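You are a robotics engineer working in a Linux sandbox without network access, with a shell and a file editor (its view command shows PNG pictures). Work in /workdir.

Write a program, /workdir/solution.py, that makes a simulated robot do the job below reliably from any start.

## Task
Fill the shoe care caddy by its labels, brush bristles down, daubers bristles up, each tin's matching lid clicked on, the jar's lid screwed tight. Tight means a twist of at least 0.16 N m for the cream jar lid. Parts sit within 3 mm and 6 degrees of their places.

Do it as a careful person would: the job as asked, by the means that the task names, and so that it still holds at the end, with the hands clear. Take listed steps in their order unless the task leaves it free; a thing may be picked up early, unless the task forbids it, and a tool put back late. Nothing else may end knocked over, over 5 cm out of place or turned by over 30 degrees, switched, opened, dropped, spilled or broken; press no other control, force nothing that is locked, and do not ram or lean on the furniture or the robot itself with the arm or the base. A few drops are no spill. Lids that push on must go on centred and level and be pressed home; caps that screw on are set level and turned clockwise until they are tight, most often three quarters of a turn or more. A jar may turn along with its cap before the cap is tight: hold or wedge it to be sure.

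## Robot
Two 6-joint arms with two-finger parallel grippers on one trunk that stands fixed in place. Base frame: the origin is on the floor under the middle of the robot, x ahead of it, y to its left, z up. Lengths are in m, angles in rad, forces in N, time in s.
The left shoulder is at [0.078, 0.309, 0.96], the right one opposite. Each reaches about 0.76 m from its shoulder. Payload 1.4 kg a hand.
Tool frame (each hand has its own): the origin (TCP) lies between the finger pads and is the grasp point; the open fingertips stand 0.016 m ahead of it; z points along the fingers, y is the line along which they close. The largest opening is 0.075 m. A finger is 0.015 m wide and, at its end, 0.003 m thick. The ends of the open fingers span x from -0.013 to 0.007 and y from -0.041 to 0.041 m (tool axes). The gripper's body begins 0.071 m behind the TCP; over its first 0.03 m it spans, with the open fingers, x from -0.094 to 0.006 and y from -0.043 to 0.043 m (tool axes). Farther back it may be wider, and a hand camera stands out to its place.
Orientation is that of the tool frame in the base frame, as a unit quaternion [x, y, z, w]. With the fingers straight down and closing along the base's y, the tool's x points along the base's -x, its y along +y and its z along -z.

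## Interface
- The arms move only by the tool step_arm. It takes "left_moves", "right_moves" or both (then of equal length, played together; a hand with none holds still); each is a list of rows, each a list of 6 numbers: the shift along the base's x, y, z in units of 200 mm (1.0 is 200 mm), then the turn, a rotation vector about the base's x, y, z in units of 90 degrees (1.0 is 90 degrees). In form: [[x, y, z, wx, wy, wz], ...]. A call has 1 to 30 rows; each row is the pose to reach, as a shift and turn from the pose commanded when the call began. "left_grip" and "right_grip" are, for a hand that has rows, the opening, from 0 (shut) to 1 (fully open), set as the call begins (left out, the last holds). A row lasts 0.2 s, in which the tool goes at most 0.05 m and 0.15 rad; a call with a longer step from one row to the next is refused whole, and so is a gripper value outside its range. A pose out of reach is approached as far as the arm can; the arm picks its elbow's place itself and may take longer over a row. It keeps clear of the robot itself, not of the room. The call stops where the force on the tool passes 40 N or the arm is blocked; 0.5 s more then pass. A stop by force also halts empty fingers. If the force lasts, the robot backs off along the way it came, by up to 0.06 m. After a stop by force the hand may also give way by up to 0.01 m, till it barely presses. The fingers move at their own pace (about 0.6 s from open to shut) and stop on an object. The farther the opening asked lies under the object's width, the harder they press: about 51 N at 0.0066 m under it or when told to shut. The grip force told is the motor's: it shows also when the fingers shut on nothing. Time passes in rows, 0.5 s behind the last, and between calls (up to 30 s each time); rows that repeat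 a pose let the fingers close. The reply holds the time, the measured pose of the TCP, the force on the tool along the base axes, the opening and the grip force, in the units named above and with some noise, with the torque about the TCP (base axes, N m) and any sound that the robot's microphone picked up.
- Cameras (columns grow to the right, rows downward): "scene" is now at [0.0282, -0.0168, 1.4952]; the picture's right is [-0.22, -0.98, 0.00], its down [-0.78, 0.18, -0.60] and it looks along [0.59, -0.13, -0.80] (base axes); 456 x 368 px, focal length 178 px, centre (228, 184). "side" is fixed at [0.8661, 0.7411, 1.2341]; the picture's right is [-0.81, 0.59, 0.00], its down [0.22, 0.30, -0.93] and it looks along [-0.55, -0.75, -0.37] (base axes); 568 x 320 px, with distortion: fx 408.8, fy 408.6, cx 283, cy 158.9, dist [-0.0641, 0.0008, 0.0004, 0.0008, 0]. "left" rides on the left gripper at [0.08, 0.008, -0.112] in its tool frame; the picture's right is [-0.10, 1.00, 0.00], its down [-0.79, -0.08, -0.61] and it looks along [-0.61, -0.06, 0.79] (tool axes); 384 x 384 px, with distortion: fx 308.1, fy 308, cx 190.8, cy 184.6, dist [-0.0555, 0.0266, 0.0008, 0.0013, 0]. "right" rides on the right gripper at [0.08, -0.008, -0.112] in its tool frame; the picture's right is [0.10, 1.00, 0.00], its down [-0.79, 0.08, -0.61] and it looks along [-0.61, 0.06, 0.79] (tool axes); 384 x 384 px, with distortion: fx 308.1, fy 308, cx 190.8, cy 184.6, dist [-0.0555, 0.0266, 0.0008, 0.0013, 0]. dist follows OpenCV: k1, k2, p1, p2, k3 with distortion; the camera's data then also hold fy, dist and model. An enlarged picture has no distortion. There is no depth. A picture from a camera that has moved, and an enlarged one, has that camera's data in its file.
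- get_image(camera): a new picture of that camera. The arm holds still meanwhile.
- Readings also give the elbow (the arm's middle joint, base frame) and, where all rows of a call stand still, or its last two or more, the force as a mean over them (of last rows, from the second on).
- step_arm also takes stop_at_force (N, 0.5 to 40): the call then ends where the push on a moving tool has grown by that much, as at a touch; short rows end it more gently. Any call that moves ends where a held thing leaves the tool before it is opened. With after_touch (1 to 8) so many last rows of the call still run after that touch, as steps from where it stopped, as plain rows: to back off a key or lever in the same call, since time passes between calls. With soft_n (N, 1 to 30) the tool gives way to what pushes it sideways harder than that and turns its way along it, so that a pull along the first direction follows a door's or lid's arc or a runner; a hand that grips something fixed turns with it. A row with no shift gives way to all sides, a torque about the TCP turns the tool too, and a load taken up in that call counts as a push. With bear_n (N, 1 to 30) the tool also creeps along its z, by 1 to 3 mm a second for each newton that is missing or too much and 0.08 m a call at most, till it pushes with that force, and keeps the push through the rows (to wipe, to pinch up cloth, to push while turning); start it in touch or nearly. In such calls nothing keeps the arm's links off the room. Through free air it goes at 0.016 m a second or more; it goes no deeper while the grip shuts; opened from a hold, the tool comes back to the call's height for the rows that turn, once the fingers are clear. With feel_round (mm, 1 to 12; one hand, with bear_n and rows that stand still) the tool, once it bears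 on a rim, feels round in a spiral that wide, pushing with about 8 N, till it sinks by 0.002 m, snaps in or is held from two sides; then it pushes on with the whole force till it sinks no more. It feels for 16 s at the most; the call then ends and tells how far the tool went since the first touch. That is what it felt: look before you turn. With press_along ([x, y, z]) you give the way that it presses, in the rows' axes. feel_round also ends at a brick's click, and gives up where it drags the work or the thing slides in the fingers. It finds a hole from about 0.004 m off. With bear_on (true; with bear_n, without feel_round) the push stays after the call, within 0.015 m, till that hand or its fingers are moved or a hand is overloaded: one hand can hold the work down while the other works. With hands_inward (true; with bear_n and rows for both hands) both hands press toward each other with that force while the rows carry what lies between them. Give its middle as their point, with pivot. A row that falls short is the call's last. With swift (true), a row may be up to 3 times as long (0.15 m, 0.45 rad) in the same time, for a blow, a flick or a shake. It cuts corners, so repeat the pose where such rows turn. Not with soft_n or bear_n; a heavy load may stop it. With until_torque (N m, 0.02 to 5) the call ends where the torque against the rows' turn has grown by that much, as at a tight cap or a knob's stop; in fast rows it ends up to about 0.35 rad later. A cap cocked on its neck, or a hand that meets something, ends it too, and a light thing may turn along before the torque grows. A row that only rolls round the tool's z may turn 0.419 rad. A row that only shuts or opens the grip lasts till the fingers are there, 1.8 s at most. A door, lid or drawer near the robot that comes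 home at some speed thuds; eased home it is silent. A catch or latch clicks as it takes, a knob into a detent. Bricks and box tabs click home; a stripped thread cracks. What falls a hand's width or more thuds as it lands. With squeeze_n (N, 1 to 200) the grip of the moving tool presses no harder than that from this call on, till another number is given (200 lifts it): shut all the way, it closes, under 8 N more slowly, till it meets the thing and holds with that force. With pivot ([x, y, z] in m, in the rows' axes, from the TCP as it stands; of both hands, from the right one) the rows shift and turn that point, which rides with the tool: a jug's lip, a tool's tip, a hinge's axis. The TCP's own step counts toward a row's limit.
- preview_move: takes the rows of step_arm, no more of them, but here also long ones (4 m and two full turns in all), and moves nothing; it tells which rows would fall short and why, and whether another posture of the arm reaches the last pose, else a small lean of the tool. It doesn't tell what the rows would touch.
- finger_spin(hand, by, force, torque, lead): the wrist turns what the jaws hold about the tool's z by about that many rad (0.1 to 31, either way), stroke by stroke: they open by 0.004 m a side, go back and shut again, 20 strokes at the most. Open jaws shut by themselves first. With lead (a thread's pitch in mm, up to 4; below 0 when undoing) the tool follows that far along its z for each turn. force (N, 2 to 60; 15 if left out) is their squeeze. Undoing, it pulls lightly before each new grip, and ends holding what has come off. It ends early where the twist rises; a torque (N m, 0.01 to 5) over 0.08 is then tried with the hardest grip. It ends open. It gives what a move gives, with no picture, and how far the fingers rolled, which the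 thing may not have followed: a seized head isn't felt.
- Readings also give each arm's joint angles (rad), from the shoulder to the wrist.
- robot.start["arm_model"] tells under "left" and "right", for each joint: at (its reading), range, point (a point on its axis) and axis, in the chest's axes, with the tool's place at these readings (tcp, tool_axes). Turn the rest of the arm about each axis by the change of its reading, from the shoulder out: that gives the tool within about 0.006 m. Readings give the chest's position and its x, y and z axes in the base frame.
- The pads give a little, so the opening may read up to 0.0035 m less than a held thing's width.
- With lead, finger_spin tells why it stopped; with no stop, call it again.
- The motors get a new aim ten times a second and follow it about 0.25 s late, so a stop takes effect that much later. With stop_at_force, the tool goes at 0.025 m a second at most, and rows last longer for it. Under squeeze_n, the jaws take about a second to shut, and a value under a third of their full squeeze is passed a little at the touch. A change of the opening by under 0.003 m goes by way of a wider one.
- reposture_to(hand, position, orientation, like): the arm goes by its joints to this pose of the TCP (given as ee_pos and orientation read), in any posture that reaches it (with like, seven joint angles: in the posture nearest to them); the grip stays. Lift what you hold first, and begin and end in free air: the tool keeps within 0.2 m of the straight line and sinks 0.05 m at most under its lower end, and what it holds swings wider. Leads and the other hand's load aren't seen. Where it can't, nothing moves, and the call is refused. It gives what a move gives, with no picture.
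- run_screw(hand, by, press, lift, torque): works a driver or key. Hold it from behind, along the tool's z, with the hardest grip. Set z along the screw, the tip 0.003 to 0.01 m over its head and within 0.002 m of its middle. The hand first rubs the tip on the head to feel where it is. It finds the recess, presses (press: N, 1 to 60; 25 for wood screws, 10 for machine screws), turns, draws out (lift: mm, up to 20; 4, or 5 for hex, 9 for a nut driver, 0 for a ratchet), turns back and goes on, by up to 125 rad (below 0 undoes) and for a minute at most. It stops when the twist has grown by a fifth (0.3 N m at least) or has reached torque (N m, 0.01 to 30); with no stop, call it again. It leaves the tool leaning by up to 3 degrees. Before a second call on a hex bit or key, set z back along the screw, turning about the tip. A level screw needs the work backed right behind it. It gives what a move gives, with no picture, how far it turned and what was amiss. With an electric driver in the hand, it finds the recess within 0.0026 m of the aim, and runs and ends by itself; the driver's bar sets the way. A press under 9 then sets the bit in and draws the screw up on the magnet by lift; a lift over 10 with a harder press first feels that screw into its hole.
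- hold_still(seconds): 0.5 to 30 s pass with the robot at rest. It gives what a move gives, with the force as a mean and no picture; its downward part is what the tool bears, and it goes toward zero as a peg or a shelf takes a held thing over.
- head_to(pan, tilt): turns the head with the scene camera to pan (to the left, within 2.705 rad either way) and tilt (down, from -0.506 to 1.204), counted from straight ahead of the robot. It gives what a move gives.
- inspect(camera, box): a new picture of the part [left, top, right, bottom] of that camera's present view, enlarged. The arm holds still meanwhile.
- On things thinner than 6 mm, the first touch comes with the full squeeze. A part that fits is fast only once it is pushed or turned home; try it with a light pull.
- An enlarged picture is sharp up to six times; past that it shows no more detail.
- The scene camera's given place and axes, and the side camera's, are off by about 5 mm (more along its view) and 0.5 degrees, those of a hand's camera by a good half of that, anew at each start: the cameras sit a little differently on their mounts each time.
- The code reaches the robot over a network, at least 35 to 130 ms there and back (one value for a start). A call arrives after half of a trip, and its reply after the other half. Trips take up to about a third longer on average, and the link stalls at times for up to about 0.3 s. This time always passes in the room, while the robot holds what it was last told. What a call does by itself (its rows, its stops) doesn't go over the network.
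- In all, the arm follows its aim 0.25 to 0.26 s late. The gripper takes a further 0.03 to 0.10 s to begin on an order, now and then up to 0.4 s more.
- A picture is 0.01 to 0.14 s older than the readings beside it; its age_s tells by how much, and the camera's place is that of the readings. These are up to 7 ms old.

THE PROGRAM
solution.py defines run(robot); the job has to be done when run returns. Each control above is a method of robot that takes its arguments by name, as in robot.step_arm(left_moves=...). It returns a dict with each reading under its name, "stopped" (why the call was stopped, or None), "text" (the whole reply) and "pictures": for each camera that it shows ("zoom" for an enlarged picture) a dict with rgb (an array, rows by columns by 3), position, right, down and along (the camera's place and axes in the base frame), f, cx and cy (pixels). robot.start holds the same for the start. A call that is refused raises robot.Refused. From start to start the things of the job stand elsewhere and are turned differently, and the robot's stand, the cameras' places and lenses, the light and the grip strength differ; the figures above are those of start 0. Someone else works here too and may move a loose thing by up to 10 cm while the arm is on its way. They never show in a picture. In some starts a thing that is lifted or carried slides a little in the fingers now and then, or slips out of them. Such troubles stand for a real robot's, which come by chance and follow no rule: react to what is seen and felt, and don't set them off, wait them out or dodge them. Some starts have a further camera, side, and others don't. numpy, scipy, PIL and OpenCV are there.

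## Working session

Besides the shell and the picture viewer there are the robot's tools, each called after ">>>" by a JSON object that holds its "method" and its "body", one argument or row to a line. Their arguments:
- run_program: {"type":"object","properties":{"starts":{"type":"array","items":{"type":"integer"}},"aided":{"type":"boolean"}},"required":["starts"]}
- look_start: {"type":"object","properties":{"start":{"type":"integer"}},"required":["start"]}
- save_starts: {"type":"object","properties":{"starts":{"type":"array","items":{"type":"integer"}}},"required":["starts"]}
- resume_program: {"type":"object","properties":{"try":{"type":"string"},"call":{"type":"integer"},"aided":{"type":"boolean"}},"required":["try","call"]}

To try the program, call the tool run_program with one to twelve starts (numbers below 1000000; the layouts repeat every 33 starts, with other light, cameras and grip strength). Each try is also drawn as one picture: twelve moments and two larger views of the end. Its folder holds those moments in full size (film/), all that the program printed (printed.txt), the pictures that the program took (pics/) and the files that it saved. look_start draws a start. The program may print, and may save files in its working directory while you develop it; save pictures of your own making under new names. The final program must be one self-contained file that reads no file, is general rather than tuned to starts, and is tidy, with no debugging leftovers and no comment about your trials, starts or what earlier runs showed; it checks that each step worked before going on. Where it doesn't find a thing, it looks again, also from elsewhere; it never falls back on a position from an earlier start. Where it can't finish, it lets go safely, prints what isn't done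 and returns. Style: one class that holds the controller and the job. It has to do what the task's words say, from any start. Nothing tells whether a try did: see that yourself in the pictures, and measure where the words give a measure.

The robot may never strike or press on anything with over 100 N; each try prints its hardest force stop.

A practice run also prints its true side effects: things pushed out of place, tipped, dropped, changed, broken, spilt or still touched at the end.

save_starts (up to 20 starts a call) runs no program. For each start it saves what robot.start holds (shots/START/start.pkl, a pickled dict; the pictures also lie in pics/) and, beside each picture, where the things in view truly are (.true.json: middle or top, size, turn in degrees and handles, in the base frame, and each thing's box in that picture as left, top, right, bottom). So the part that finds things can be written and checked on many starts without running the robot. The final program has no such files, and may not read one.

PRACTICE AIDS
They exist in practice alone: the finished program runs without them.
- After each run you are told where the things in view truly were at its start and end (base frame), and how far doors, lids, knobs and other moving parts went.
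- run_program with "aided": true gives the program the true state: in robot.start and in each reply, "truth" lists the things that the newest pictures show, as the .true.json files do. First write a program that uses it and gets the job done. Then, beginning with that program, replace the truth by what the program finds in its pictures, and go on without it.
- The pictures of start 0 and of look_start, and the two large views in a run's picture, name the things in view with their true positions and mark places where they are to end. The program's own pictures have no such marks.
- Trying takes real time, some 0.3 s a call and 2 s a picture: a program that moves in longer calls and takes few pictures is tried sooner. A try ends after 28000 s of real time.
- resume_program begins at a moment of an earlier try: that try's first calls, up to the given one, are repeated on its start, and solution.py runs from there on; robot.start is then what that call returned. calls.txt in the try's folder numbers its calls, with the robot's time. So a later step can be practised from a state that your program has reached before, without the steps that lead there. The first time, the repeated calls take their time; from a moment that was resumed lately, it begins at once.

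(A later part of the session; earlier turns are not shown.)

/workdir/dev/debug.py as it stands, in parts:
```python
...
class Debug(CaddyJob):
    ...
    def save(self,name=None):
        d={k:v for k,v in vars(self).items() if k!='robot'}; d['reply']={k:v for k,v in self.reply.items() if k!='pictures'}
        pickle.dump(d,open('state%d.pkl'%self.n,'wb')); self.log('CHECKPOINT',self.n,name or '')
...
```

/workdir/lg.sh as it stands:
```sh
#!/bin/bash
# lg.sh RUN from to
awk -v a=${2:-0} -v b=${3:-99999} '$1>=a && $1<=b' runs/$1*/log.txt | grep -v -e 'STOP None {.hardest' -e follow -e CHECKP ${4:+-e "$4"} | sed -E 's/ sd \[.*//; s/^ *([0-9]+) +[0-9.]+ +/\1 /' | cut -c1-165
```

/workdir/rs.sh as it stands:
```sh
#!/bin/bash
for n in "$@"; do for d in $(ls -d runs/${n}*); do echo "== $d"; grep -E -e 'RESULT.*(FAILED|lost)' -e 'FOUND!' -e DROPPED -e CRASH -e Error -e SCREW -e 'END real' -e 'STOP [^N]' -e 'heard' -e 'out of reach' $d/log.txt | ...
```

>>> {"method": "run_program", "body": {
  "starts": [33,34,35,36,37,38,40,41,43,44,45,47],
  "aided": true
}}

```text
start 33: the program ran to its end; ended at 1093 s after 618 calls; force stops 0; side effects: none; picture: runs/050_start33/film.png
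truly, at the start (base frame, m): black wax tin middle [0.401, 0.1, 0.775], turned 66.0 degrees; brown wax tin middle [0.549, 0.234, 0.769], turned 134.0 degrees; red wax tin middle [0.59, 0.055, 0.775], turned -90.0 degrees; shoe cream jar middle [0.566, 0.145, 0.787], turned -94.0 degrees; horsehair brush middle [0.582, -0.525, 0.779], turned 173.0 degrees; suede block middle [0.409, -0.34, 0.778], turned -85.0 degrees; black dauber middle [0.527, 0.031, 0.811], turned -115.0 degrees; white dauber middle [0.48, -0.01, 0.811], turned -90.0 degrees; black wax lid middle [0.595, -0.435, 0.769], turned -90.0 degrees; brown wax lid middle [0.372, -0.414, 0.766], turned -88.0 degrees; red wax lid middle [0.39, -0.576, 0.769], turned -29.0 degrees; cream jar lid middle [0.385, 0.206, 0.765], turned 171.0 degrees; shoe care work board middle [0.515, -0.2, 0.768], turned -90.0 degrees; shoe care caddy middle [0.535, -0.2, 0.782], turned -90.0 degrees
truly, at the end (base frame, m): black wax tin middle [0.5, -0.089, 0.785], turned 45.0 degrees; brown wax tin middle [0.499, -0.164, 0.785], turned 14.0 degrees; red wax tin middle [0.499, -0.238, 0.785], turned -75.0 degrees; shoe cream jar middle [0.499, -0.31, 0.797], turned -149.0 degrees; horsehair brush middle [0.599, -0.116, 0.789], turned -90.0 degrees; suede block middle [0.599, -0.221, 0.788], turned -90.0 degrees; black dauber middle [0.601, -0.274, 0.821], turned -145.0 degrees; white dauber middle [0.601, -0.324, 0.821], turned -119.0 degrees; black wax lid middle [0.5, -0.089, 0.794], turned -61.0 degrees; brown wax lid middle [0.499, -0.164, 0.794], turned -72.0 degrees; red wax lid middle [0.499, -0.238, 0.794], turned 15.0 degrees; cream jar lid middle [0.499, -0.31, 0.819], turned 111.0 degrees
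truly, parts that move: spray trigger turns from 0 (shut) to 20 (open) degrees: -0 at the start, -0 to -0 on the way, -0 at the end
The caddy is filled and all lids are on.

start 34: the program ran to its end; ended at 1318 s after 776 calls; force stops 0; side effects: none; picture: runs/050_start34/film.png
truly, at the start (base frame, m): black wax tin middle [0.476, 0.211, 0.775], turned -36.0 degrees; brown wax tin middle [0.493, 0.324, 0.775], turned 178.0 degrees; red wax tin middle [0.571, 0.212, 0.775], turned 151.0 degrees; shoe cream jar middle [0.585, 0.383, 0.781], turned -127.0 degrees; horsehair brush middle [0.58, -0.365, 0.779], turned 0.0 degrees; suede block middle [0.524, -0.434, 0.778], turned -116.0 degrees; black dauber middle [0.545, 0.14, 0.811], turned -90.0 degrees; white dauber middle [0.451, 0.143, 0.811], turned -4.0 degrees; black wax lid middle [0.595, -0.285, 0.769], turned -90.0 degrees; brown wax lid middle [0.387, -0.346, 0.769], turned -86.0 degrees; red wax lid middle [0.453, -0.433, 0.769], turned 26.0 degrees; cream jar lid middle [0.376, 0.266, 0.767], turned -133.0 degrees
truly, at the end (base frame, m): black wax tin middle [0.5, 0.061, 0.785], turned -87.0 degrees; brown wax tin middle [0.5, -0.014, 0.785], turned 144.0 degrees; red wax tin middle [0.5, -0.087, 0.785], turned 168.0 degrees; shoe cream jar middle [0.5, -0.161, 0.797], turned 142.0 degrees; horsehair brush middle [0.6, 0.031, 0.789], turned 90.0 degrees; suede block middle [0.6, -0.071, 0.788], turned -90.0 degrees; black dauber middle [0.602, -0.124, 0.821], turned -119.0 degrees; white dauber middle [0.602, -0.174, 0.821], turned -32.0 degrees; black wax lid middle [0.5, 0.061, 0.794], turned -46.0 degrees; brown wax lid middle [0.5, -0.014, 0.794],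 turned -42.0 degrees; red wax lid middle [0.5, -0.087, 0.794], turned 85.0 degrees; cream jar lid middle [0.5, -0.161, 0.819], turned -118.0 degrees; measuring jug middle [0.2, -0.88, 0.872], turned 110.0 degrees; sponge middle [0.03, -0.85, 0.816]
truly, parts that move: spray trigger turns from 0 (shut) to 20 (open) degrees: -0 at the start, -0 to -0 on the way, -0 at the end
The caddy is filled and all lids are on.

start 35: the program ran to its end; ended at 1072 s after 668 calls; force stops 0; side effects: none; picture: runs/050_start35/film.png
truly, at the start (base frame, m): black wax tin middle [0.346, 0.057, 0.775], turned 103.0 degrees; brown wax tin middle [0.465, 0.195, 0.775], turned -90.0 degrees; red wax tin middle [0.54, 0.105, 0.775], turned -90.0 degrees; shoe cream jar middle [0.541, 0.245, 0.787], turned -85.0 degrees; horsehair brush middle [0.552, -0.496, 0.779], turned -110.0 degrees; suede block middle [0.319, -0.165, 0.774], turned 42.0 degrees; black dauber middle [0.495, 0.04, 0.811], turned -90.0 degrees; white dauber middle [0.43, 0.04, 0.811], turned -90.0 degrees; black wax lid middle [0.528, -0.379, 0.769], turned -45.0 degrees; brown wax lid middle [0.335, -0.388, 0.769], turned -7.0 degrees; red wax lid middle [0.414, -0.54, 0.769], turned 67.0 degrees; cream jar lid middle [0.326, 0.203, 0.767], turned -68.0 degrees; shoe care caddy middle [0.485, -0.15, 0.782], turned -90.0 degrees; shoe care work board middle [0.465, -0.15, 0.768], turned -90.0 degrees
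truly, at the end (base frame, m): black wax tin middle [0.448, -0.04, 0.785], turned 30.0 degrees; brown wax tin middle [0.45, -0.113, 0.785], turned -119.0 degrees; red wax tin middle [0.45, -0.187, 0.785], turned -123.0 degrees; shoe cream jar middle [0.449, -0.261, 0.797], turned -161.0 degrees; horsehair brush middle [0.549, -0.067, 0.789], turned -91.0 degrees; suede block middle [0.549, -0.171, 0.788], turned -90.0 degrees; black dauber middle [0.551, -0.224, 0.821], turned -119.0 degrees; white dauber middle [0.552, -0.274, 0.821], turned -121.0 degrees; black wax lid middle [0.448, -0.04, 0.794], turned 31.0 degrees; brown wax lid middle [0.45, -0.113, 0.794], turned 21.0 degrees; red wax lid middle [0.45, -0.187, 0.794], turned 128.0 degrees; cream jar lid middle [0.449, -0.261, 0.819], turned -20.0 degrees
truly, parts that move: spray trigger turns from 0 (shut) to 20 (open) degrees: -0 at the start, -0 to -0 on the way, -0 at the end
The caddy is filled and all lids are on.

start 36: the program ran to its end; ended at 1014 s after 585 calls; force stops 0; side effects: none; picture: runs/050_start36/film.png
truly, at the start (base frame, m): black wax tin middle [0.316, 0.099, 0.775], turned -11.0 degrees; brown wax tin middle [0.364, 0.274, 0.771], turned 45.0 degrees; red wax tin middle [0.426, 0.119, 0.775], turned 89.0 degrees; shoe cream jar middle [0.448, 0.233, 0.787], turned -59.0 degrees; horsehair brush middle [0.438, -0.499, 0.779], turned -72.0 degrees; suede block middle [0.255, -0.542, 0.778], turned 139.0 degrees; black dauber middle [0.395, 0.04, 0.811], turned -90.0 degrees; white dauber middle [0.282, 0.033, 0.811], turned 179.0 degrees; black wax lid middle [0.445, -0.385, 0.769], turned -90.0 degrees; brown wax lid middle [0.219,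 -0.32, 0.765], turned -163.0 degrees; red wax lid middle [0.345, -0.496, 0.769], turned 35.0 degrees; cream jar lid middle [0.241, 0.271, 0.764], turned -61.0 degrees; shoe care caddy middle [0.385, -0.15, 0.782], turned -90.0 degrees; shoe care work board middle [0.365, -0.15, 0.768], turned -90.0 degrees; loose side post middle [0.661, -0.105, 0.926], turned -112.0 degrees; lower side post middle [0.641, -0.2, 0.832], turned -88.0 degrees
truly, at the end (base frame, m): black wax tin middle [0.349, -0.039, 0.785], turned -73.0 degrees; brown wax tin middle [0.349, -0.114, 0.785], turned -180.0 degrees; red wax tin middle [0.349, -0.188, 0.785], turned 50.0 degrees; shoe cream jar middle [0.349, -0.26, 0.797], turned -112.0 degrees; horsehair brush middle [0.449, -0.067, 0.789], turned 90.0 degrees; suede block middle [0.449, -0.171, 0.788], turned -90.0 degrees; black dauber middle [0.451, -0.224, 0.821], turned -103.0 degrees; white dauber middle [0.451, -0.274, 0.821], turned 165.0 degrees; black wax lid middle [0.349, -0.039, 0.794], turned 60.0 degrees; brown wax lid middle [0.349, -0.114, 0.794], turned -14.0 degrees; red wax lid middle [0.349, -0.188, 0.794], turned 94.0 degrees; cream jar lid middle [0.349, -0.26, 0.819], turned 17.0 degrees; spray trigger middle [0.622, -0.562, 0.948], turned to -0.0 degrees (shut 0.0, open 20.0)
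truly, parts that move: spray trigger turns from 0 (shut) to 20 (open) degrees: -0 at the start, -0 to -0 on the way, -0 at the end
The caddy is filled and all lids are on.

start 37: the program ran to its end; ended at 963 s after 524 calls; force stops 0; side effects: none; picture: runs/050_start37/film.png
truly, at the start (base frame, m): black wax tin middle [0.305, 0.21, 0.775], turned 3.0 degrees; brown wax tin middle [0.396, 0.312, 0.775], turned 2.0 degrees; red wax tin middle [0.478, 0.209, 0.775], turned 100.0 degrees; shoe cream jar middle [0.5, 0.295, 0.787], turned -90.0 degrees; horsehair brush middle [0.447, -0.432, 0.779], turned 57.0 degrees; suede block middle [0.407, -0.315, 0.778], turned -164.0 degrees; black dauber middle [0.445, 0.14, 0.811], turned -90.0 degrees; white dauber middle [0.38, 0.14, 0.811], turned -90.0 degrees; black wax lid middle [0.495, -0.285, 0.769], turned -90.0 degrees; brown wax lid middle [0.268, -0.25, 0.765], turned 71.0 degrees; red wax lid middle [0.278, -0.369, 0.768], turned -102.0 degrees; cream jar lid middle [0.31, 0.355, 0.769], turned -104.0 degrees; shoe care work board middle [0.415, -0.05, 0.768], turned -90.0 degrees; shoe care caddy middle [0.435, -0.05, 0.782], turned -90.0 degrees; lower side post middle [0.684, 0.142, 0.832], turned -88.0 degrees; spray trigger middle [0.672, -0.462, 0.948], turned to -0.0 degrees (shut 0.0, open 20.0)
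truly, at the end (base frame, m): black wax tin middle [0.399, 0.062, 0.785], turned -40.0 degrees; brown wax tin middle [0.398, -0.013, 0.785], turned -39.0 degrees; red wax tin middle [0.399, -0.088, 0.785], turned 38.0 degrees; shoe cream jar middle [0.398, -0.16, 0.797], turned 168.0 degrees; horsehair brush middle [0.498, 0.034, 0.789], turned 90.0 degrees; suede block middle [0.499, -0.071, 0.788], turned -89.0 degrees; black dauber middle [0.501, -0.124, 0.821], turned -120.0 degrees; white dauber middle [0.501, -0.174, 0.821], turned -164.0 degrees; black wax lid middle [0.399, 0.062, 0.794], turned 120.0 degrees; brown wax lid middle [0.398, -0.013, 0.794], turned 10.0 degrees; red wax lid middle [0.399, -0.088, 0.794], turned 1.0 degrees; cream jar lid middle [0.398, -0.16, 0.819], turned -86.0 degrees; measuring jug middle [0.1, -0.88, 0.872], turned 110.0 degrees
truly, parts that move: spray trigger turns from 0 (shut) to 20 (open) degrees: -0 at the start, -0 to -0 on the way, -0 at the end
The caddy is filled and all lids are on.

start 38: the program ran to its end; ended at 918 s after 519 calls; force stops 0; side effects: none; picture: runs/050_start38/film.png
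truly, at the start (base frame, m): black wax tin middle [0.29, 0.155, 0.775], turned -90.0 degrees; brown wax tin middle [0.357, 0.306, 0.775], turned -134.0 degrees; red wax tin middle [0.44, 0.155, 0.775], turned -90.0 degrees; shoe cream jar middle [0.45, 0.284, 0.787], turned 113.0 degrees; horsehair brush middle [0.445, -0.439, 0.779], turned 93.0 degrees; suede block middle [0.516, -0.133, 0.767], turned 100.0 degrees; black dauber middle [0.37, 0.103, 0.811], turned 13.0 degrees; white dauber middle [0.33, 0.09, 0.811], turned -90.0 degrees; black wax lid middle [0.445, -0.335, 0.769], turned -90.0 degrees; brown wax lid middle [0.312, -0.313, 0.769], turned -124.0 degrees; red wax lid middle [0.255, -0.42, 0.769], turned -138.0 degrees; cream jar lid middle [0.254, 0.306, 0.769], turned -122.0 degrees; shoe care caddy middle [0.385, -0.1, 0.782], turned -90.0 degrees; shoe care work board middle [0.365, -0.1, 0.768], turned -90.0 degrees; loose side post middle [0.661, -0.055, 0.926], turned -112.0 degrees; lower side post middle [0.641, -0.15, 0.832], turned -88.0 degrees
truly, at the end (base frame, m): black wax tin middle [0.349, 0.012, 0.785], turned 163.0 degrees; brown wax tin middle [0.349, -0.063, 0.785], turned 180.0 degrees; red wax tin middle [0.349, -0.137, 0.785], turned -117.0 degrees; shoe cream jar middle [0.35, -0.21, 0.797], turned -32.0 degrees; horsehair brush middle [0.448, -0.019, 0.789], turned -90.0 degrees; suede block middle [0.45, -0.12, 0.788], turned 90.0 degrees; black dauber middle [0.451, -0.173, 0.821], turned -17.0 degrees; white dauber middle [0.451, -0.224, 0.821], turned -59.0 degrees; black wax lid middle [0.349, 0.012, 0.794], turned 16.0 degrees; brown wax lid middle [0.349, -0.063, 0.794], turned -64.0 degrees; red wax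 lid middle [0.349, -0.137, 0.794], turned -48.0 degrees; cream jar lid middle [0.35, -0.21, 0.819], turned -59.0 degrees; spray trigger middle [0.622, -0.512, 0.948], turned to -0.0 degrees (shut 0.0, open 20.0)
truly, parts that move: spray trigger turns from 0 (shut) to 20 (open) degrees: -0 at the start, -0 to -0 on the way, -0 at the end
The caddy is filled and all lids are on.

start 40: the program ran to its end; ended at 1052 s after 565 calls; force stops 0; side effects: none; picture: runs/050_start40/film.png
truly, at the start (base frame, m): black wax tin middle [0.39, 0.105, 0.775], turned -90.0 degrees; brown wax tin middle [0.467, 0.22, 0.775], turned 94.0 degrees; red wax tin middle [0.54, 0.105, 0.775], turned -90.0 degrees; shoe cream jar middle [0.552, 0.319, 0.772], turned 2.0 degrees; horsehair brush middle [0.53, -0.465, 0.779], turned 0.0 degrees; suede block middle [0.493, -0.518, 0.778], turned -61.0 degrees; black dauber middle [0.495, 0.04, 0.811], turned -90.0 degrees; white dauber middle [0.475, 0.085, 0.811], turned 144.0 degrees; black wax lid middle [0.545, -0.385, 0.769], turned -90.0 degrees; brown wax lid middle [0.357, -0.404, 0.769], turned -132.0 degrees; red wax lid middle [0.367, -0.499, 0.769], turned 105.0 degrees; cream jar lid middle [0.323, 0.152, 0.766], turned -2.0 degrees; shoe care work board middle [0.465, -0.15, 0.768], turned -90.0 degrees; shoe care caddy middle [0.485, -0.15, 0.782], turned -90.0 degrees
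truly, at the end (base frame, m): black wax tin middle [0.449, -0.04, 0.785], turned -117.0 degrees; brown wax tin middle [0.45, -0.113, 0.785], turned 58.0 degrees; red wax tin middle [0.45, -0.187, 0.785], turned -50.0 degrees; shoe cream jar middle [0.449, -0.261, 0.797], turned -83.0 degrees; horsehair brush middle [0.55, -0.069, 0.789], turned 90.0 degrees; suede block middle [0.55, -0.172, 0.788], turned 90.0 degrees; black dauber middle [0.552, -0.224, 0.821], turned -165.0 degrees; white dauber middle [0.552, -0.274, 0.821], turned 101.0 degrees; black wax lid middle [0.449, -0.04, 0.794], turned 60.0 degrees; brown wax lid middle [0.45, -0.113, 0.794], turned -73.0 degrees; red wax lid middle [0.45, -0.187, 0.794], turned 166.0 degrees; cream jar lid middle [0.449, -0.261, 0.819], turned -120.0 degrees
truly, parts that move: spray trigger turns from 0 (shut) to 20 (open) degrees: -0 at the start, -0 to -0 on the way, -0 at the end
The caddy is filled and all lids are on.

start 41: the program ran to its end; ended at 1191 s after 675 calls; force stops 0; side effects: none; picture: runs/050_start41/film.png
truly, at the start (base frame, m): black wax tin middle [0.362, 0.155, 0.775], turned -120.0 degrees; brown wax tin middle [0.411, 0.286, 0.775], turned -163.0 degrees; red wax tin middle [0.469, 0.165, 0.775], turned 19.0 degrees; shoe cream jar middle [0.492, 0.334, 0.781], turned 151.0 degrees; horsehair brush middle [0.502, -0.485, 0.779], turned 79.0 degrees; suede block middle [0.26, -0.099, 0.772], turned -158.0 degrees; black dauber middle [0.445, 0.09, 0.811], turned -90.0 degrees; white dauber middle [0.337, 0.09, 0.811], turned -81.0 degrees; black wax lid middle [0.495, -0.335, 0.769], turned -90.0 degrees; brown wax lid middle [0.278, -0.39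, 0.768], turned 36.0 degrees; red wax lid middle [0.363, -0.516, 0.767], turned -129.0 degrees; cream jar lid middle [0.317, 0.274, 0.769], turned -91.0 degrees; shoe care caddy middle [0.435, -0.1, 0.782], turned -90.0 degrees; shoe care work board middle [0.415, -0.1, 0.768], turned -90.0 degrees; lower side post middle [0.691, -0.15, 0.832], turned -88.0 degrees; loose side post middle [0.711, -0.055, 0.926], turned -112.0 degrees
truly, at the end (base frame, m): black wax tin middle [0.399, 0.009, 0.785], turned -180.0 degrees; brown wax tin middle [0.4, -0.064, 0.785], turned 153.0 degrees; red wax tin middle [0.399, -0.139, 0.785], turned -26.0 degrees; shoe cream jar middle [0.399, -0.213, 0.797], turned -39.0 degrees; horsehair brush middle [0.501, -0.018, 0.789], turned -90.0 degrees; suede block middle [0.5, -0.122, 0.788], turned -90.0 degrees; black dauber middle [0.502, -0.175, 0.821], turned -120.0 degrees; white dauber middle [0.502, -0.225, 0.821], turned -172.0 degrees; black wax lid middle [0.399, 0.009, 0.794], turned 58.0 degrees; brown wax lid middle [0.4, -0.064, 0.794], turned 143.0 degrees; red wax lid middle [0.399, -0.139, 0.794], turned -36.0 degrees; cream jar lid middle [0.399, -0.213, 0.819], turned -87.0 degrees
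truly, parts that move: spray trigger turns from 0 (shut) to 20 (open) degrees: -0 at the start, -0 to -0 on the way, -0 at the end
The caddy is filled and all lids are on.

start 43: the program ran to its end; ended at 1375 s after 751 calls; force stops 0; side effects: none; picture: runs/050_start43/film.png
truly, at the start (base frame, m): black wax tin middle [0.233, 0.175, 0.775], turned 49.0 degrees; brown wax tin middle [0.335, 0.377, 0.77], turned 22.0 degrees; red wax tin middle [0.422, 0.226, 0.775], turned -155.0 degrees; shoe cream jar middle [0.425, 0.385, 0.776], turned 94.0 degrees; horsehair brush middle [0.433, -0.387, 0.779], turned -46.0 degrees; suede block middle [0.518, -0.043, 0.767], turned 170.0 degrees; black dauber middle [0.373, 0.116, 0.811], turned -113.0 degrees; white dauber middle [0.33, 0.14, 0.811], turned -90.0 degrees; black wax lid middle [0.43, -0.258, 0.769], turned -67.0 degrees; brown wax lid middle [0.222, -0.232, 0.766], turned 71.0 degrees; red wax lid middle [0.266, -0.376, 0.769], turned -128.0 degrees; cream jar lid middle [0.28, 0.295, 0.769], turned -90.0 degrees; spray trigger middle [0.622, -0.462, 0.948], turned to -0.0 degrees (shut 0.0, open 20.0); shoe cleaner spray bottle middle [0.596, -0.464, 0.872], turned -174.0 degrees; lower side post middle [0.634, 0.142, 0.832], turned -88.0 degrees; shoe care work board middle [0.365, -0.05, 0.768], turned -90.0 degrees
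truly, at the end (base frame, m): black wax tin middle [0.349, 0.06, 0.785], turned -101.0 degrees; brown wax tin middle [0.349, -0.014, 0.785], turned -113.0 degrees; red wax tin middle [0.349, -0.087, 0.785], turned -142.0 degrees; shoe cream jar middle [0.349, -0.162, 0.797], turned 4.0 degrees; horsehair brush middle [0.45, 0.032, 0.789], turned 90.0 degrees; suede block middle [0.449, -0.072, 0.788], turned 91.0 degrees; black dauber middle [0.451, -0.124, 0.821], turned -126.0 degrees; white dauber middle [0.451, -0.174, 0.821], turned -136.0 degrees; black wax lid middle [0.349, 0.06, 0.794], turned 22.0 degrees; brown wax lid middle [0.349, -0.014, 0.794], turned -143.0 degrees; red wax lid middle [0.349, -0.087, 0.794], turned -37.0 degrees; cream jar lid middle [0.349, -0.162, 0.819], turned -89.0 degrees; spray trigger middle [0.622, -0.462, 0.948], turned to -0.0 degrees (shut 0.0, open 20.0)
truly, parts that move: spray trigger turns from 0 (shut) to 20 (open) degrees: -0 at the start, -0 to -0 on the way, -0 at the end
The caddy is filled and all lids are on.

start 44: the program ran to its end; ended at 980 s after 572 calls; force stops 0; side effects: none; picture: runs/050_start44/film.png
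truly, at the start (base frame, m): black wax tin middle [0.299, 0.123, 0.775], turned -50.0 degrees; brown wax tin middle [0.42, 0.294, 0.775], turned -1.0 degrees; red wax tin middle [0.492, 0.19, 0.775], turned -158.0 degrees; shoe cream jar middle [0.49, 0.286, 0.787], turned 21.0 degrees; horsehair brush middle [0.48, -0.415, 0.779], turned 0.0 degrees; suede block middle [0.419, -0.348, 0.778], turned 110.0 degrees; black dauber middle [0.445, 0.09, 0.811], turned -90.0 degrees; white dauber middle [0.38, 0.09, 0.811], turned -90.0 degrees; black wax lid middle [0.495, -0.335, 0.769], turned -90.0 degrees; brown wax lid middle [0.309, -0.309, 0.769], turned -72.0 degrees; red wax lid middle [0.334, -0.455, 0.769], turned 120.0 degrees; cream jar lid middle [0.274, 0.255, 0.766], turned -133.0 degrees; shoe care caddy middle [0.435, -0.1, 0.782], turned -90.0 degrees; shoe care work board middle [0.415, -0.1, 0.768], turned -90.0 degrees; lower side post middle [0.691, -0.15, 0.832], turned -88.0 degrees; loose side post middle [0.711, -0.055, 0.926], turned -112.0 degrees
truly, at the end (base frame, m): black wax tin middle [0.399, 0.011, 0.785], turned 5.0 degrees; brown wax tin middle [0.398, -0.063, 0.785], turned -48.0 degrees; red wax tin middle [0.4, -0.137, 0.785], turned 127.0 degrees; shoe cream jar middle [0.399, -0.212, 0.797], turned -101.0 degrees; horsehair brush middle [0.5, -0.017, 0.789], turned 90.0 degrees; suede block middle [0.499, -0.121, 0.788], turned -91.0 degrees; black dauber middle [0.501, -0.174, 0.821], turned -120.0 degrees; white dauber middle [0.501, -0.224, 0.821], turned -165.0 degrees; black wax lid middle [0.399, 0.011, 0.794], turned -1.0 degrees; brown wax lid middle [0.398, -0.063, 0.794], turned 0.0 degrees; red wax lid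 middle [0.4, -0.137, 0.794], turned -150.0 degrees; cream jar lid middle [0.399, -0.212, 0.819], turned -43.0 degrees
truly, parts that move: spray trigger turns from 0 (shut) to 20 (open) degrees: -0 at the start, -0 to -0 on the way, -0 at the end
The caddy is filled and all lids are on.

start 45: the program ran to its end; ended at 1008 s after 617 calls; force stops 0; side effects: none; picture: runs/050_start45/film.png
truly, at the start (base frame, m): black wax tin middle [0.403, 0.222, 0.775], turned -24.0 degrees; brown wax tin middle [0.471, 0.344, 0.764], turned 15.0 degrees; red wax tin middle [0.54, 0.155, 0.775], turned -90.0 degrees; shoe cream jar middle [0.55, 0.245, 0.787], turned -90.0 degrees; horsehair brush middle [0.53, -0.415, 0.779], turned 0.0 degrees; suede block middle [0.501, -0.494, 0.778], turned 180.0 degrees; black dauber middle [0.459, 0.138, 0.811], turned 64.0 degrees; white dauber middle [0.43, 0.09, 0.811], turned -90.0 degrees; black wax lid middle [0.545, -0.335, 0.769], turned -90.0 degrees; brown wax lid middle [0.329, -0.242, 0.768], turned -87.0 degrees; red wax lid middle [0.378, -0.421, 0.769], turned -72.0 degrees; cream jar lid middle [0.32, 0.319, 0.764], turned -112.0 degrees; shoe care caddy middle [0.485, -0.1, 0.782], turned -90.0 degrees; shoe care work board middle [0.465, -0.1, 0.768], turned -90.0 degrees
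truly, at the end (base frame, m): black wax tin middle [0.448, 0.01, 0.785], turned 10.0 degrees; brown wax tin middle [0.449, -0.063, 0.785], turned 15.0 degrees; red wax tin middle [0.449, -0.138, 0.785], turned -136.0 degrees; shoe cream jar middle [0.448, -0.212, 0.797], turned 166.0 degrees; horsehair brush middle [0.549, -0.018, 0.789], turned 90.0 degrees; suede block middle [0.549, -0.121, 0.788], turned -91.0 degrees; black dauber middle [0.551, -0.174, 0.821], turned 35.0 degrees; white dauber middle [0.551, -0.224, 0.821], turned -120.0 degrees; black wax lid middle [0.448, 0.01, 0.794], turned -60.0 degrees; brown wax lid middle [0.449, -0.063, 0.794], turned 20.0 degrees; red wax lid middle [0.449, -0.138, 0.794], turned -29.0 degrees; cream jar lid middle [0.448, -0.212, 0.819], turned -45.0 degrees
truly, parts that move: spray trigger turns from 0 (shut) to 20 (open) degrees: -0 at the start, -0 to -0 on the way, -0 at the end
The caddy is filled and all lids are on.

start 47: the program ran to its end; ended at 1185 s after 623 calls; force stops 0; side effects: none; picture: runs/050_start47/film.png
truly, at the start (base frame, m): black wax tin middle [0.465, 0.265, 0.775], turned 3.0 degrees; brown wax tin middle [0.555, 0.333, 0.775], turned -16.0 degrees; red wax tin middle [0.59, 0.255, 0.775], turned -90.0 degrees; shoe cream jar middle [0.581, 0.466, 0.773], turned -8.0 degrees; horsehair brush middle [0.613, -0.375, 0.779], turned 79.0 degrees; suede block middle [0.368, -0.207, 0.773], turned -48.0 degrees; black dauber middle [0.535, 0.226, 0.811], turned 5.0 degrees; white dauber middle [0.48, 0.19, 0.811], turned -90.0 degrees; black wax lid middle [0.595, -0.235, 0.769], turned -90.0 degrees; brown wax lid middle [0.378, -0.285, 0.767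], turned -142.0 degrees; red wax lid middle [0.508, -0.415, 0.767], turned 149.0 degrees; cream jar lid middle [0.396, 0.391, 0.769], turned 78.0 degrees; shoe care work board middle [0.515, 0.0, 0.768], turned -90.0 degrees; shoe care caddy middle [0.535, 0.0, 0.782], turned -90.0 degrees
truly, at the end (base frame, m): black wax tin middle [0.499, 0.111, 0.785], turned -177.0 degrees; brown wax tin middle [0.5, 0.037, 0.785], turned -44.0 degrees; red wax tin middle [0.498, -0.037, 0.785], turned -148.0 degrees; shoe cream jar middle [0.498, -0.111, 0.797], turned -94.0 degrees; horsehair brush middle [0.599, 0.083, 0.789], turned 90.0 degrees; suede block middle [0.6, -0.021, 0.788], turned -90.0 degrees; black dauber middle [0.601, -0.074, 0.821], turned 5.0 degrees; white dauber middle [0.601, -0.124, 0.821], turned -120.0 degrees; black wax lid middle [0.499, 0.111, 0.794], turned -46.0 degrees; brown wax lid middle [0.5, 0.037, 0.794], turned -115.0 degrees; red wax lid middle [0.498, -0.037, 0.794], turned -93.0 degrees; cream jar lid middle [0.498, -0.111, 0.819], turned 37.0 degrees; measuring jug middle [0.2, -0.83, 0.872], turned 110.0 degrees; sponge middle [0.03, -0.8, 0.816]
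truly, parts that move: spray trigger turns from 0 (shut) to 20 (open) degrees: -0 at the start, -0 to -0 on the way, -0 at the end
The caddy is filled and all lids are on.
```

```bash
cd /workdir && ./rs.sh 050 | cut -c1-170
```

```text
== runs/050_start33
 287  476.1 RESULT red tin lH1.8@55 lost calls 3  
 296  497.0 RESULT red tin lH1.8@55 lost calls 3  
 304  516.3 RESULT red tin lH1.8@55 lost calls 3  
 312  536.0 RESULT red tin lH1.8@55 lost calls 3  
 321  556.4 RESULT red tin lH1.8@55 lost calls 3  
 515  926.0   CALL step_arm {} STOP stopped in row 5 (right hand): the arm was blocked; the commanded pose is now the measured one {'stopped in row 5 (right hand)': 'the 
 540  963.2 SCREW True drag 0.1 rel 360.0
 618 1092.3 END real 1315 s cpu 119 undone []
== runs/050_start34
 185  335.6 RESULT brush lH2.4@55l7 FAILED calls 86 (-123.3 -186.2 -0.4 t0.2) true [-124. -184.   18.] t0 y120.0 est-true [ 0.7 -2.1  0.1]
 465  777.3   CALL step_arm {} STOP stopped in row 9 (left hand): the held thing left the tool; the commanded pose is now the measured one {'stopped in row 9 (left hand)'
 467  779.2  DROPPED cream jar (47.6 431.9 87.6 t154.3)
 467  779.2 RESULT cream jar lH0.8@45 FAILED calls 11  
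 482  823.1   CALL step_arm {} STOP stopped in row 11 (left hand): the held thing left the tool; the commanded pose is now the measured one {'stopped in row 11 (left hand
 484  825.0  DROPPED cream jar (70.6 357.6 109.8 t135.8)
 484  825.0 RESULT cream jar lH1.2@45 FAILED calls 12  
 576  976.2   CALL step_arm {'bear_n': 9, 'feel_round': 4, 'press_along': [0, 0, -1]} STOP stopped in row 3 (right hand): it sank and bears again, or is held from two sid
 744 1269.3   CALL step_arm {} STOP stopped in row 5 (right hand): the arm was blocked; the commanded pose is now the measured one {'stopped in row 5 (right hand)': 'the 
 748 1275.1   CALL step_arm {} STOP stopped in row 5 (right hand): the arm was blocked; the commanded pose is now the measured one {'stopped in row 5 (right hand)': 'the 
 768 1306.2 SCREW True drag 0.095 rel 360.0
 776 1317.8 END real 1561 s cpu 149 undone []
== runs/050_start35
   8    9.5  FOUND! v1 jar lid m 1.55 (-155.1 353.8 0.2 t32.7) true [-159.  353.    6.] t25 y-68.0 est-true [-0.4  0.1  1. ]
 548  898.9 SCREW True drag 0.095 rel 360.0
 668 1071.7 END real 1327 s cpu 117 undone []
== runs/050_start36
 497  867.9 SCREW True drag 0.09 rel 360.0
 585 1013.5 END real 1261 s cpu 117 undone []
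== runs/050_start37
 437  813.9 SCREW True drag 0.07500000000000001 rel 360.0
 524  962.8 END real 1137 s cpu 92 undone []
== runs/050_start38
 436  779.7 SCREW True drag 0.10500000000000001 rel 359.0
 519  917.6 END real 1121 s cpu 96 undone []
== runs/050_start40
 469  897.0 SCREW True drag 0.085 rel 361.0
 565 1051.3 END real 1362 s cpu 115 undone []
== runs/050_start41
  63  155.7   CALL step_arm {'bear_n': 9, 'feel_round': 4, 'press_along': [0, 0, -1]} STOP stopped in row 3 (left hand): it sank and bears again, or is held from two side
 453  802.1 RESULT cream jar lH0.7@45 FAILED calls 139 (23.9 288.0 0.6 t0.3) true [ 24. 287.  26.] t0 y44.0 est-true [-0.3  0.9  0.6]
 593 1052.1 SCREW True drag 0.10500000000000001 rel 359.0
 675 1191.0 END real 1439 s cpu 105 undone []
== runs/050_start43
 215  388.6 RESULT black tin lH0.5@-20 lost calls 3  
 224  419.4 RESULT black tin lH0.5@-20 lost calls 3  
 233  454.7 RESULT black tin lH0.5@-20 lost calls 3  
 545 1020.4  FOUND! v88 cream jar m 1.15 (-38.4 -109.3 22.5 t10.0) true [ -35. -116.   40.] t13 y108.0 est-true [-2.8  2.2  8.1]
 638 1180.2 SCREW True drag 0.095 rel 361.0
 652 1211.5 RESULT black dauber lH0.2@35 lost calls 5  
 751 1375.2 END real 1649 s cpu 255 undone []
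== runs/050_start44
 481  830.2 SCREW True drag 0.08499999999999999 rel 354.0
 572  979.7 END real 1231 s cpu 115 undone []
== runs/050_start45
 138  246.0 RESULT black tin lH0.1@10 lost calls 3  
 518  851.5 SCREW True drag 0.08499999999999999 rel 361.0
 617 1008.1 END real 1238 s cpu 105 undone []
== runs/050_start47
 382  761.8 RESULT cream jar lr3.5@90(-127,-120,t12) lost calls 25  
 506  984.0   CALL step_arm {} STOP stopped in row 5 (right hand): the arm was blocked; the commanded pose is now the measured one {'stopped in row 5 (right hand)': 'the 
 527 1019.0   CALL step_arm {} STOP stopped in row 5 (right hand): the arm was blocked; the commanded pose is now the measured one {'stopped in row 5 (right hand)': 'the 
 532 1024.9 SCREW True drag 0.08499999999999999 rel 361.0
 623 1184.1 END real 1438 s cpu 179 undone []
```

```bash
cd /workdir && ./lg.sh 050_start33 280 330 | grep -e located -e ' cal' -e found; ./lg.sh 050_start43 208 245 | grep -e located -e ' cal' -e found;  ./lg.sh 050_start45 130 150 | grep -e located -e ' cal' -e found; cat dev/show.py
```

```text
280 RESULT brown lid rH0.1@10 DONE calls 31 (-36.5 37.0 25.5 t0.0) true [-37.  36.  33.] t0 y-72.0 est-true [ 0.5  1.  -0. ]
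287 cal left v55 sup 0.15 n 381 jump [0.0 0.0 0.0 | 0.0 0.0 0.0]
287 located red tin merit 0.00 sup 0.00 n 1 [0.1 -0.0 0.1 | -0.0 -0.4 0.0] (55.4 255.2 0.0 t0.0)
287 RESULT red tin lH1.8@55 lost calls 3  
293 found v56 red tin m 1.34 (55.3 255.2 -0.1 t0.5) true [ 55. 255.  14.] t0 y-90.0 est-true [ 0.4  0.2 -0.6]
296 cal left v57 sup 0.15 n 393 jump [0.0 0.0 0.0 | 0.0 0.0 0.0]
296 located red tin merit 0.00 sup 0.00 n 0 [0.1 -0.0 0.1 | -0.0 -0.5 -0.0] (55.4 255.2 0.0 t0.0)
296 RESULT red tin lH1.8@55 lost calls 3  
301 found v58 red tin m 1.34 (55.3 255.2 -0.1 t0.4) true [ 55. 255.  14.] t0 y-90.0 est-true [ 0.4  0.2 -0.6]
304 cal left v59 sup 0.17 n 390 jump [0.0 0.0 0.0 | 0.0 0.0 0.0]
304 located red tin merit 0.00 sup 0.00 n 0 [0.1 -0.0 0.1 | -0.0 -0.4 -0.0] (55.4 255.2 0.0 t0.0)
304 RESULT red tin lH1.8@55 lost calls 3  
309 found v60 red tin m 1.34 (55.3 255.2 -0.1 t0.5) true [ 55. 255.  14.] t0 y-90.0 est-true [ 0.4  0.2 -0.6]
312 cal left v61 sup 0.15 n 399 jump [0.0 0.0 0.0 | 0.0 0.0 0.0]
312 located red tin merit 0.00 sup 0.00 n 0 [0.1 0.0 0.1 | 0.0 -0.5 0.0] (55.4 255.2 0.0 t0.0)
312 RESULT red tin lH1.8@55 lost calls 3  
318 found v62 red tin m 1.33 (55.3 255.2 -0.1 t0.4) true [ 55. 255.  14.] t0 y-90.0 est-true [ 0.4  0.2 -0.6]
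321 cal left v63 sup 0.15 n 389 jump [0.0 0.0 0.0 | 0.0 0.0 0.0]
321 located red tin merit 0.00 sup 0.14 n 2 [-1.5 -0.6 0.1 | -0.0 -0.4 0.0] (53.8 254.6 0.0 t0.0)
321 RESULT red tin lH1.8@55 lost calls 3  
326 found v64 red tin m 1.33 (55.3 255.2 -0.1 t0.4) true [ 55. 255.  14.] t0 y-90.0 est-true [ 0.4  0.2 -0.6]
329 cal left v65 sup 0.15 n 393 jump [0.0 0.0 0.0 | 0.0 0.0 0.0]
329 located red tin merit 0.00 sup 0.00 n 0 [-0.1 0.7 0.1 | -0.1 -0.4 0.0] (55.2 255.9 0.0 t0.0)
212 found v36 black tin m 1.39 (-152.6 226.2 0.4 t1.9) true [-152.  225.   14.] t0 y49.0 est-true [-0.5  0.8 -0.2]
212 found v36 cream jar m 1.40 (40.4 436.3 -11.2 t1.7) true [ 40. 435.  15.] t0 y94.0 est-true [-0.1  0.8 -0.3]
212 found v36 white dauber m 1.39 (-53.8 190.8 -0.3 t1.0) true [-55. 190.  50.] t0 y-90.0 est-true [ 0.4  0.5 -1.3]
215 cal left v37 sup 0.77 n 20 jump [0.2 -0.0 0.0 | -0.0 -0.0 -0.0]
215 located black tin merit 0.77 sup 0.40 n 164 [-0.3 -1.9 0.3 | -1.7 0.4 0.0] (-152.9 224.3 0.6 t0.8)
215 RESULT black tin lH0.5@-20 lost calls 3  
221 found v38 black tin m 1.08 (-152.4 225.8 0.0 t0.7) true [-152.  225.   14.] t0 y49.0 est-true [-0.4  0.6 -0.5]
224 cal left v39 sup 0.80 n 20 jump [-0.3 0.1 -0.1 | 0.0 0.0 -0.1]
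224 located black tin merit 0.64 sup 0.38 n 161 [-0.5 -0.7 0.6 | -0.6 0.5 0.0] (-152.9 225.1 0.6 t0.7)
224 RESULT black tin lH0.5@-20 lost calls 3  
230 found v40 black tin m 1.09 (-152.4 225.8 0.0 t0.7) true [-152.  225.   14.] t0 y49.0 est-true [-0.4  0.6 -0.5]
230 found v40 cream jar m 1.40 (40.7 436.5 -11.3 t2.0) true [ 40. 435.  15.] t0 y94.0 est-true [ 0.   0.9 -0.3]
230 found v40 white dauber m 1.39 (-53.6 191.0 -0.4 t1.1) true [-55. 190.  50.] t0 y-90.0 est-true [ 0.6  0.6 -1.4]
233 cal left v41 sup 0.77 n 20 jump [0.1 -0.0 -0.0 | -0.0 -0.0 0.1]
233 located black tin merit 0.52 sup 0.31 n 157 [-0.3 -0.7 -0.1 | -1.0 0.3 0.0] (-152.8 225.1 -0.0 t0.5)
233 RESULT black tin lH0.5@-20 lost calls 3  
239 found v42 black tin m 1.07 (-152.4 225.7 0.0 t0.6) true [-152.  225.   14.] t0 y49.0 est-true [-0.4  0.6 -0.5]
242 cal left v43 sup 0.79 n 21 jump [0.0 -0.0 0.0 | 0.0 -0.0 -0.0]
242 located black tin merit 0.57 sup 0.34 n 157 [-0.3 0.0 0.0 | -0.9 0.1 0.0] (-152.7 225.7 0.0 t0.5)
130 cal right v29 sup 0.68 n 169 jump [-0.0 0.0 -0.2 | -0.0 0.0 0.0]
130 located brush merit 1.43 sup 0.65 n 98 [0.3 -0.7 -0.0 | -0.4 0.1 -0.1] (64.5 81.7 10.5 t0.1)
130 RESULT brush rH0.6@35 DONE calls 49 (63.8 82.4 10.2 t0.0) true [64. 82. 28.] t0 y90.0 est-true [-0.2  0.4  0.7]
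138 cal left v31 sup 0.75 n 27 jump [0.3 0.1 0.7 | -0.1 -0.1 0.0]
138 located black tin merit 0.07 sup 0.01 n 179 [-0.2 -0.8 0.1 | 0.1 -0.1 -0.0] (-82.0 321.4 0.0 t0.0)
138 RESULT black tin lH0.1@10 lost calls 3  
143 found v32 black tin m 1.42 (-94.5 230.0 -0.1 t0.1) true [-95. 230.  14.] t0 y-20.0 est-true [ 0.5  0.  -0.6]
147 cal left v33 sup 0.65 n 215 jump [0.0 0.6 0.6 | -0.0 -0.3 -0.1]
147 located black tin merit 1.31 sup 0.65 n 160 [0.7 -1.0 -0.3 | -0.0 -0.3 -0.0] (-93.8 229.1 -0.4 t0.2)
"""show.py run v1 v2 ... : hand/scene views with the model drawn as it was known at the NEXT saved view (or same with -s)"""
from dbg import *
a=sys.argv[1:]; run=glob.glob('/workdir/runs/'+a[0]+'*')[0]; raw='-r' in a; same='-s' in a
sc=float(([x[2:] for x in a if x.startswith('-x')]+['1.3'])[0]); J=job(0); ims=[]
for k in [int(x) for x in a[1:] if x[0]!='-']:
    d=pickle.load(open(f'{run}/views/{k:03d}.pkl','rb')); v=d['view']; v.image=v.image.astype(np.float32)
    for p in J.parts: p.pose=d['poses'][p.name]
    if raw: im=draw(v,[],sc)
    else:
        im=overlay(J,v,sc); P=LANDMARKS.points[J.visible(v,LANDMARKS.points,J.solids())]; dots(im,J.project(v,P),sc,(255,0,255),.8)
    cv2.putText(im,f"{k} {d['tag']}",(3,14),0,.5,(255,255,0),1); ims.append(im)
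sheet(ims,3 if ims[0].shape[1]<700 else 1)
```

```bash
cd /workdir/dev && python show.py 050_start33 55 65 -x1.2 && cp ../v.png ../v1.png && python show.py 050_start43 37 41 -x1.2 && cp ../v.png ../v2.png && cd .. && python -c "
from PIL import Image
a,b=Image.open('v1.png'),Image.open('v2.png'); c=Image.new('RGB',(a.width+b.width,a.height)); c.paste(a,(0,0)); c.paste(b,(a.width,0)); c.save('v.png')"; ./lg.sh 050_start33 326 360 | head -30
```

```text
326 found v64 red tin m 1.33 (55.3 255.2 -0.1 t0.4) true [ 55. 255.  14.] t0 y-90.0 est-true [ 0.4  0.2 -0.6]
326 PLAN red tin lH1.8@55 0.2s
329 cal left v65 sup 0.15 n 393 jump [0.0 0.0 0.0 | 0.0 0.0 0.0]
329 located red tin merit 0.00 sup 0.00 n 0 [-0.1 0.7 0.1 | -0.1 -0.4 0.0] (55.2 255.9 0.0 t0.0)
330 settle 0.6 in 1 miss [1.6 -0.8 3.6 | 0.1 -0.2 -0.2]
334 settle 0.4 in 3 miss [-0.5 0.1 -0.3 | -0.5 0.2 -0.2]
335 grip 0.0 -> 50.8 50.6
335 pick True
340 cal left v66 sup 0.52 n 191 jump [0.9 1.0 -0.1 | -0.1 0.0 0.0]
340 hold red tin sup 0.69 n 66 change [0.4 -0.4 2.8 | 0.1 0.4 -0.1] (-37.2 -35.1 25.6 t1.7) true [-38. -32.  38.] t2 y-74.0 est-true [ 1.1 -3.4  1. ]
341 settle 0.8 in 1 miss [-0.2 -0.2 0.6 | 0.6 0.4 -0.7]
343 cal left v67 sup 0.51 n 188 jump [0.1 0.3 0.5 | -0.1 -0.0 -0.1]
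343 hold red tin sup 0.65 n 67 change [0.1 -0.3 0.1 | 0.1 0.3 -0.1] (-35.9 -37.9 26.7 t0.9) true [-37. -35.  40.] t1 y-75.0 est-true [ 1.2 -3.1  0.2]
343 settle 1.0 in 0 miss [-0.2 -0.1 1.1 | 0.7 0.6 -0.6]
353 settle 2.3 in 10 miss [-0.8 -0.4 1.0 | 0.6 0.1 -1.3]
355 CALL step_arm {'bear_n': 9, 'feel_round': 4, 'press_along': [0, 0, -1]} STOP None {'the left tool went since the first touch': [0.0003, -0.0002, -0.0004]}
356 enter True [3.5 -3.9 -11.1 | -1.1 -1.1 -0.6] F [ 2.2 -2.2  2.4]
357 lower stopped 0.7 above (-33.6 -41.7 11.0 t1.5) F [ 0.2 -0.3 -0.2] [-0.07 -0.08  0.  ]
```

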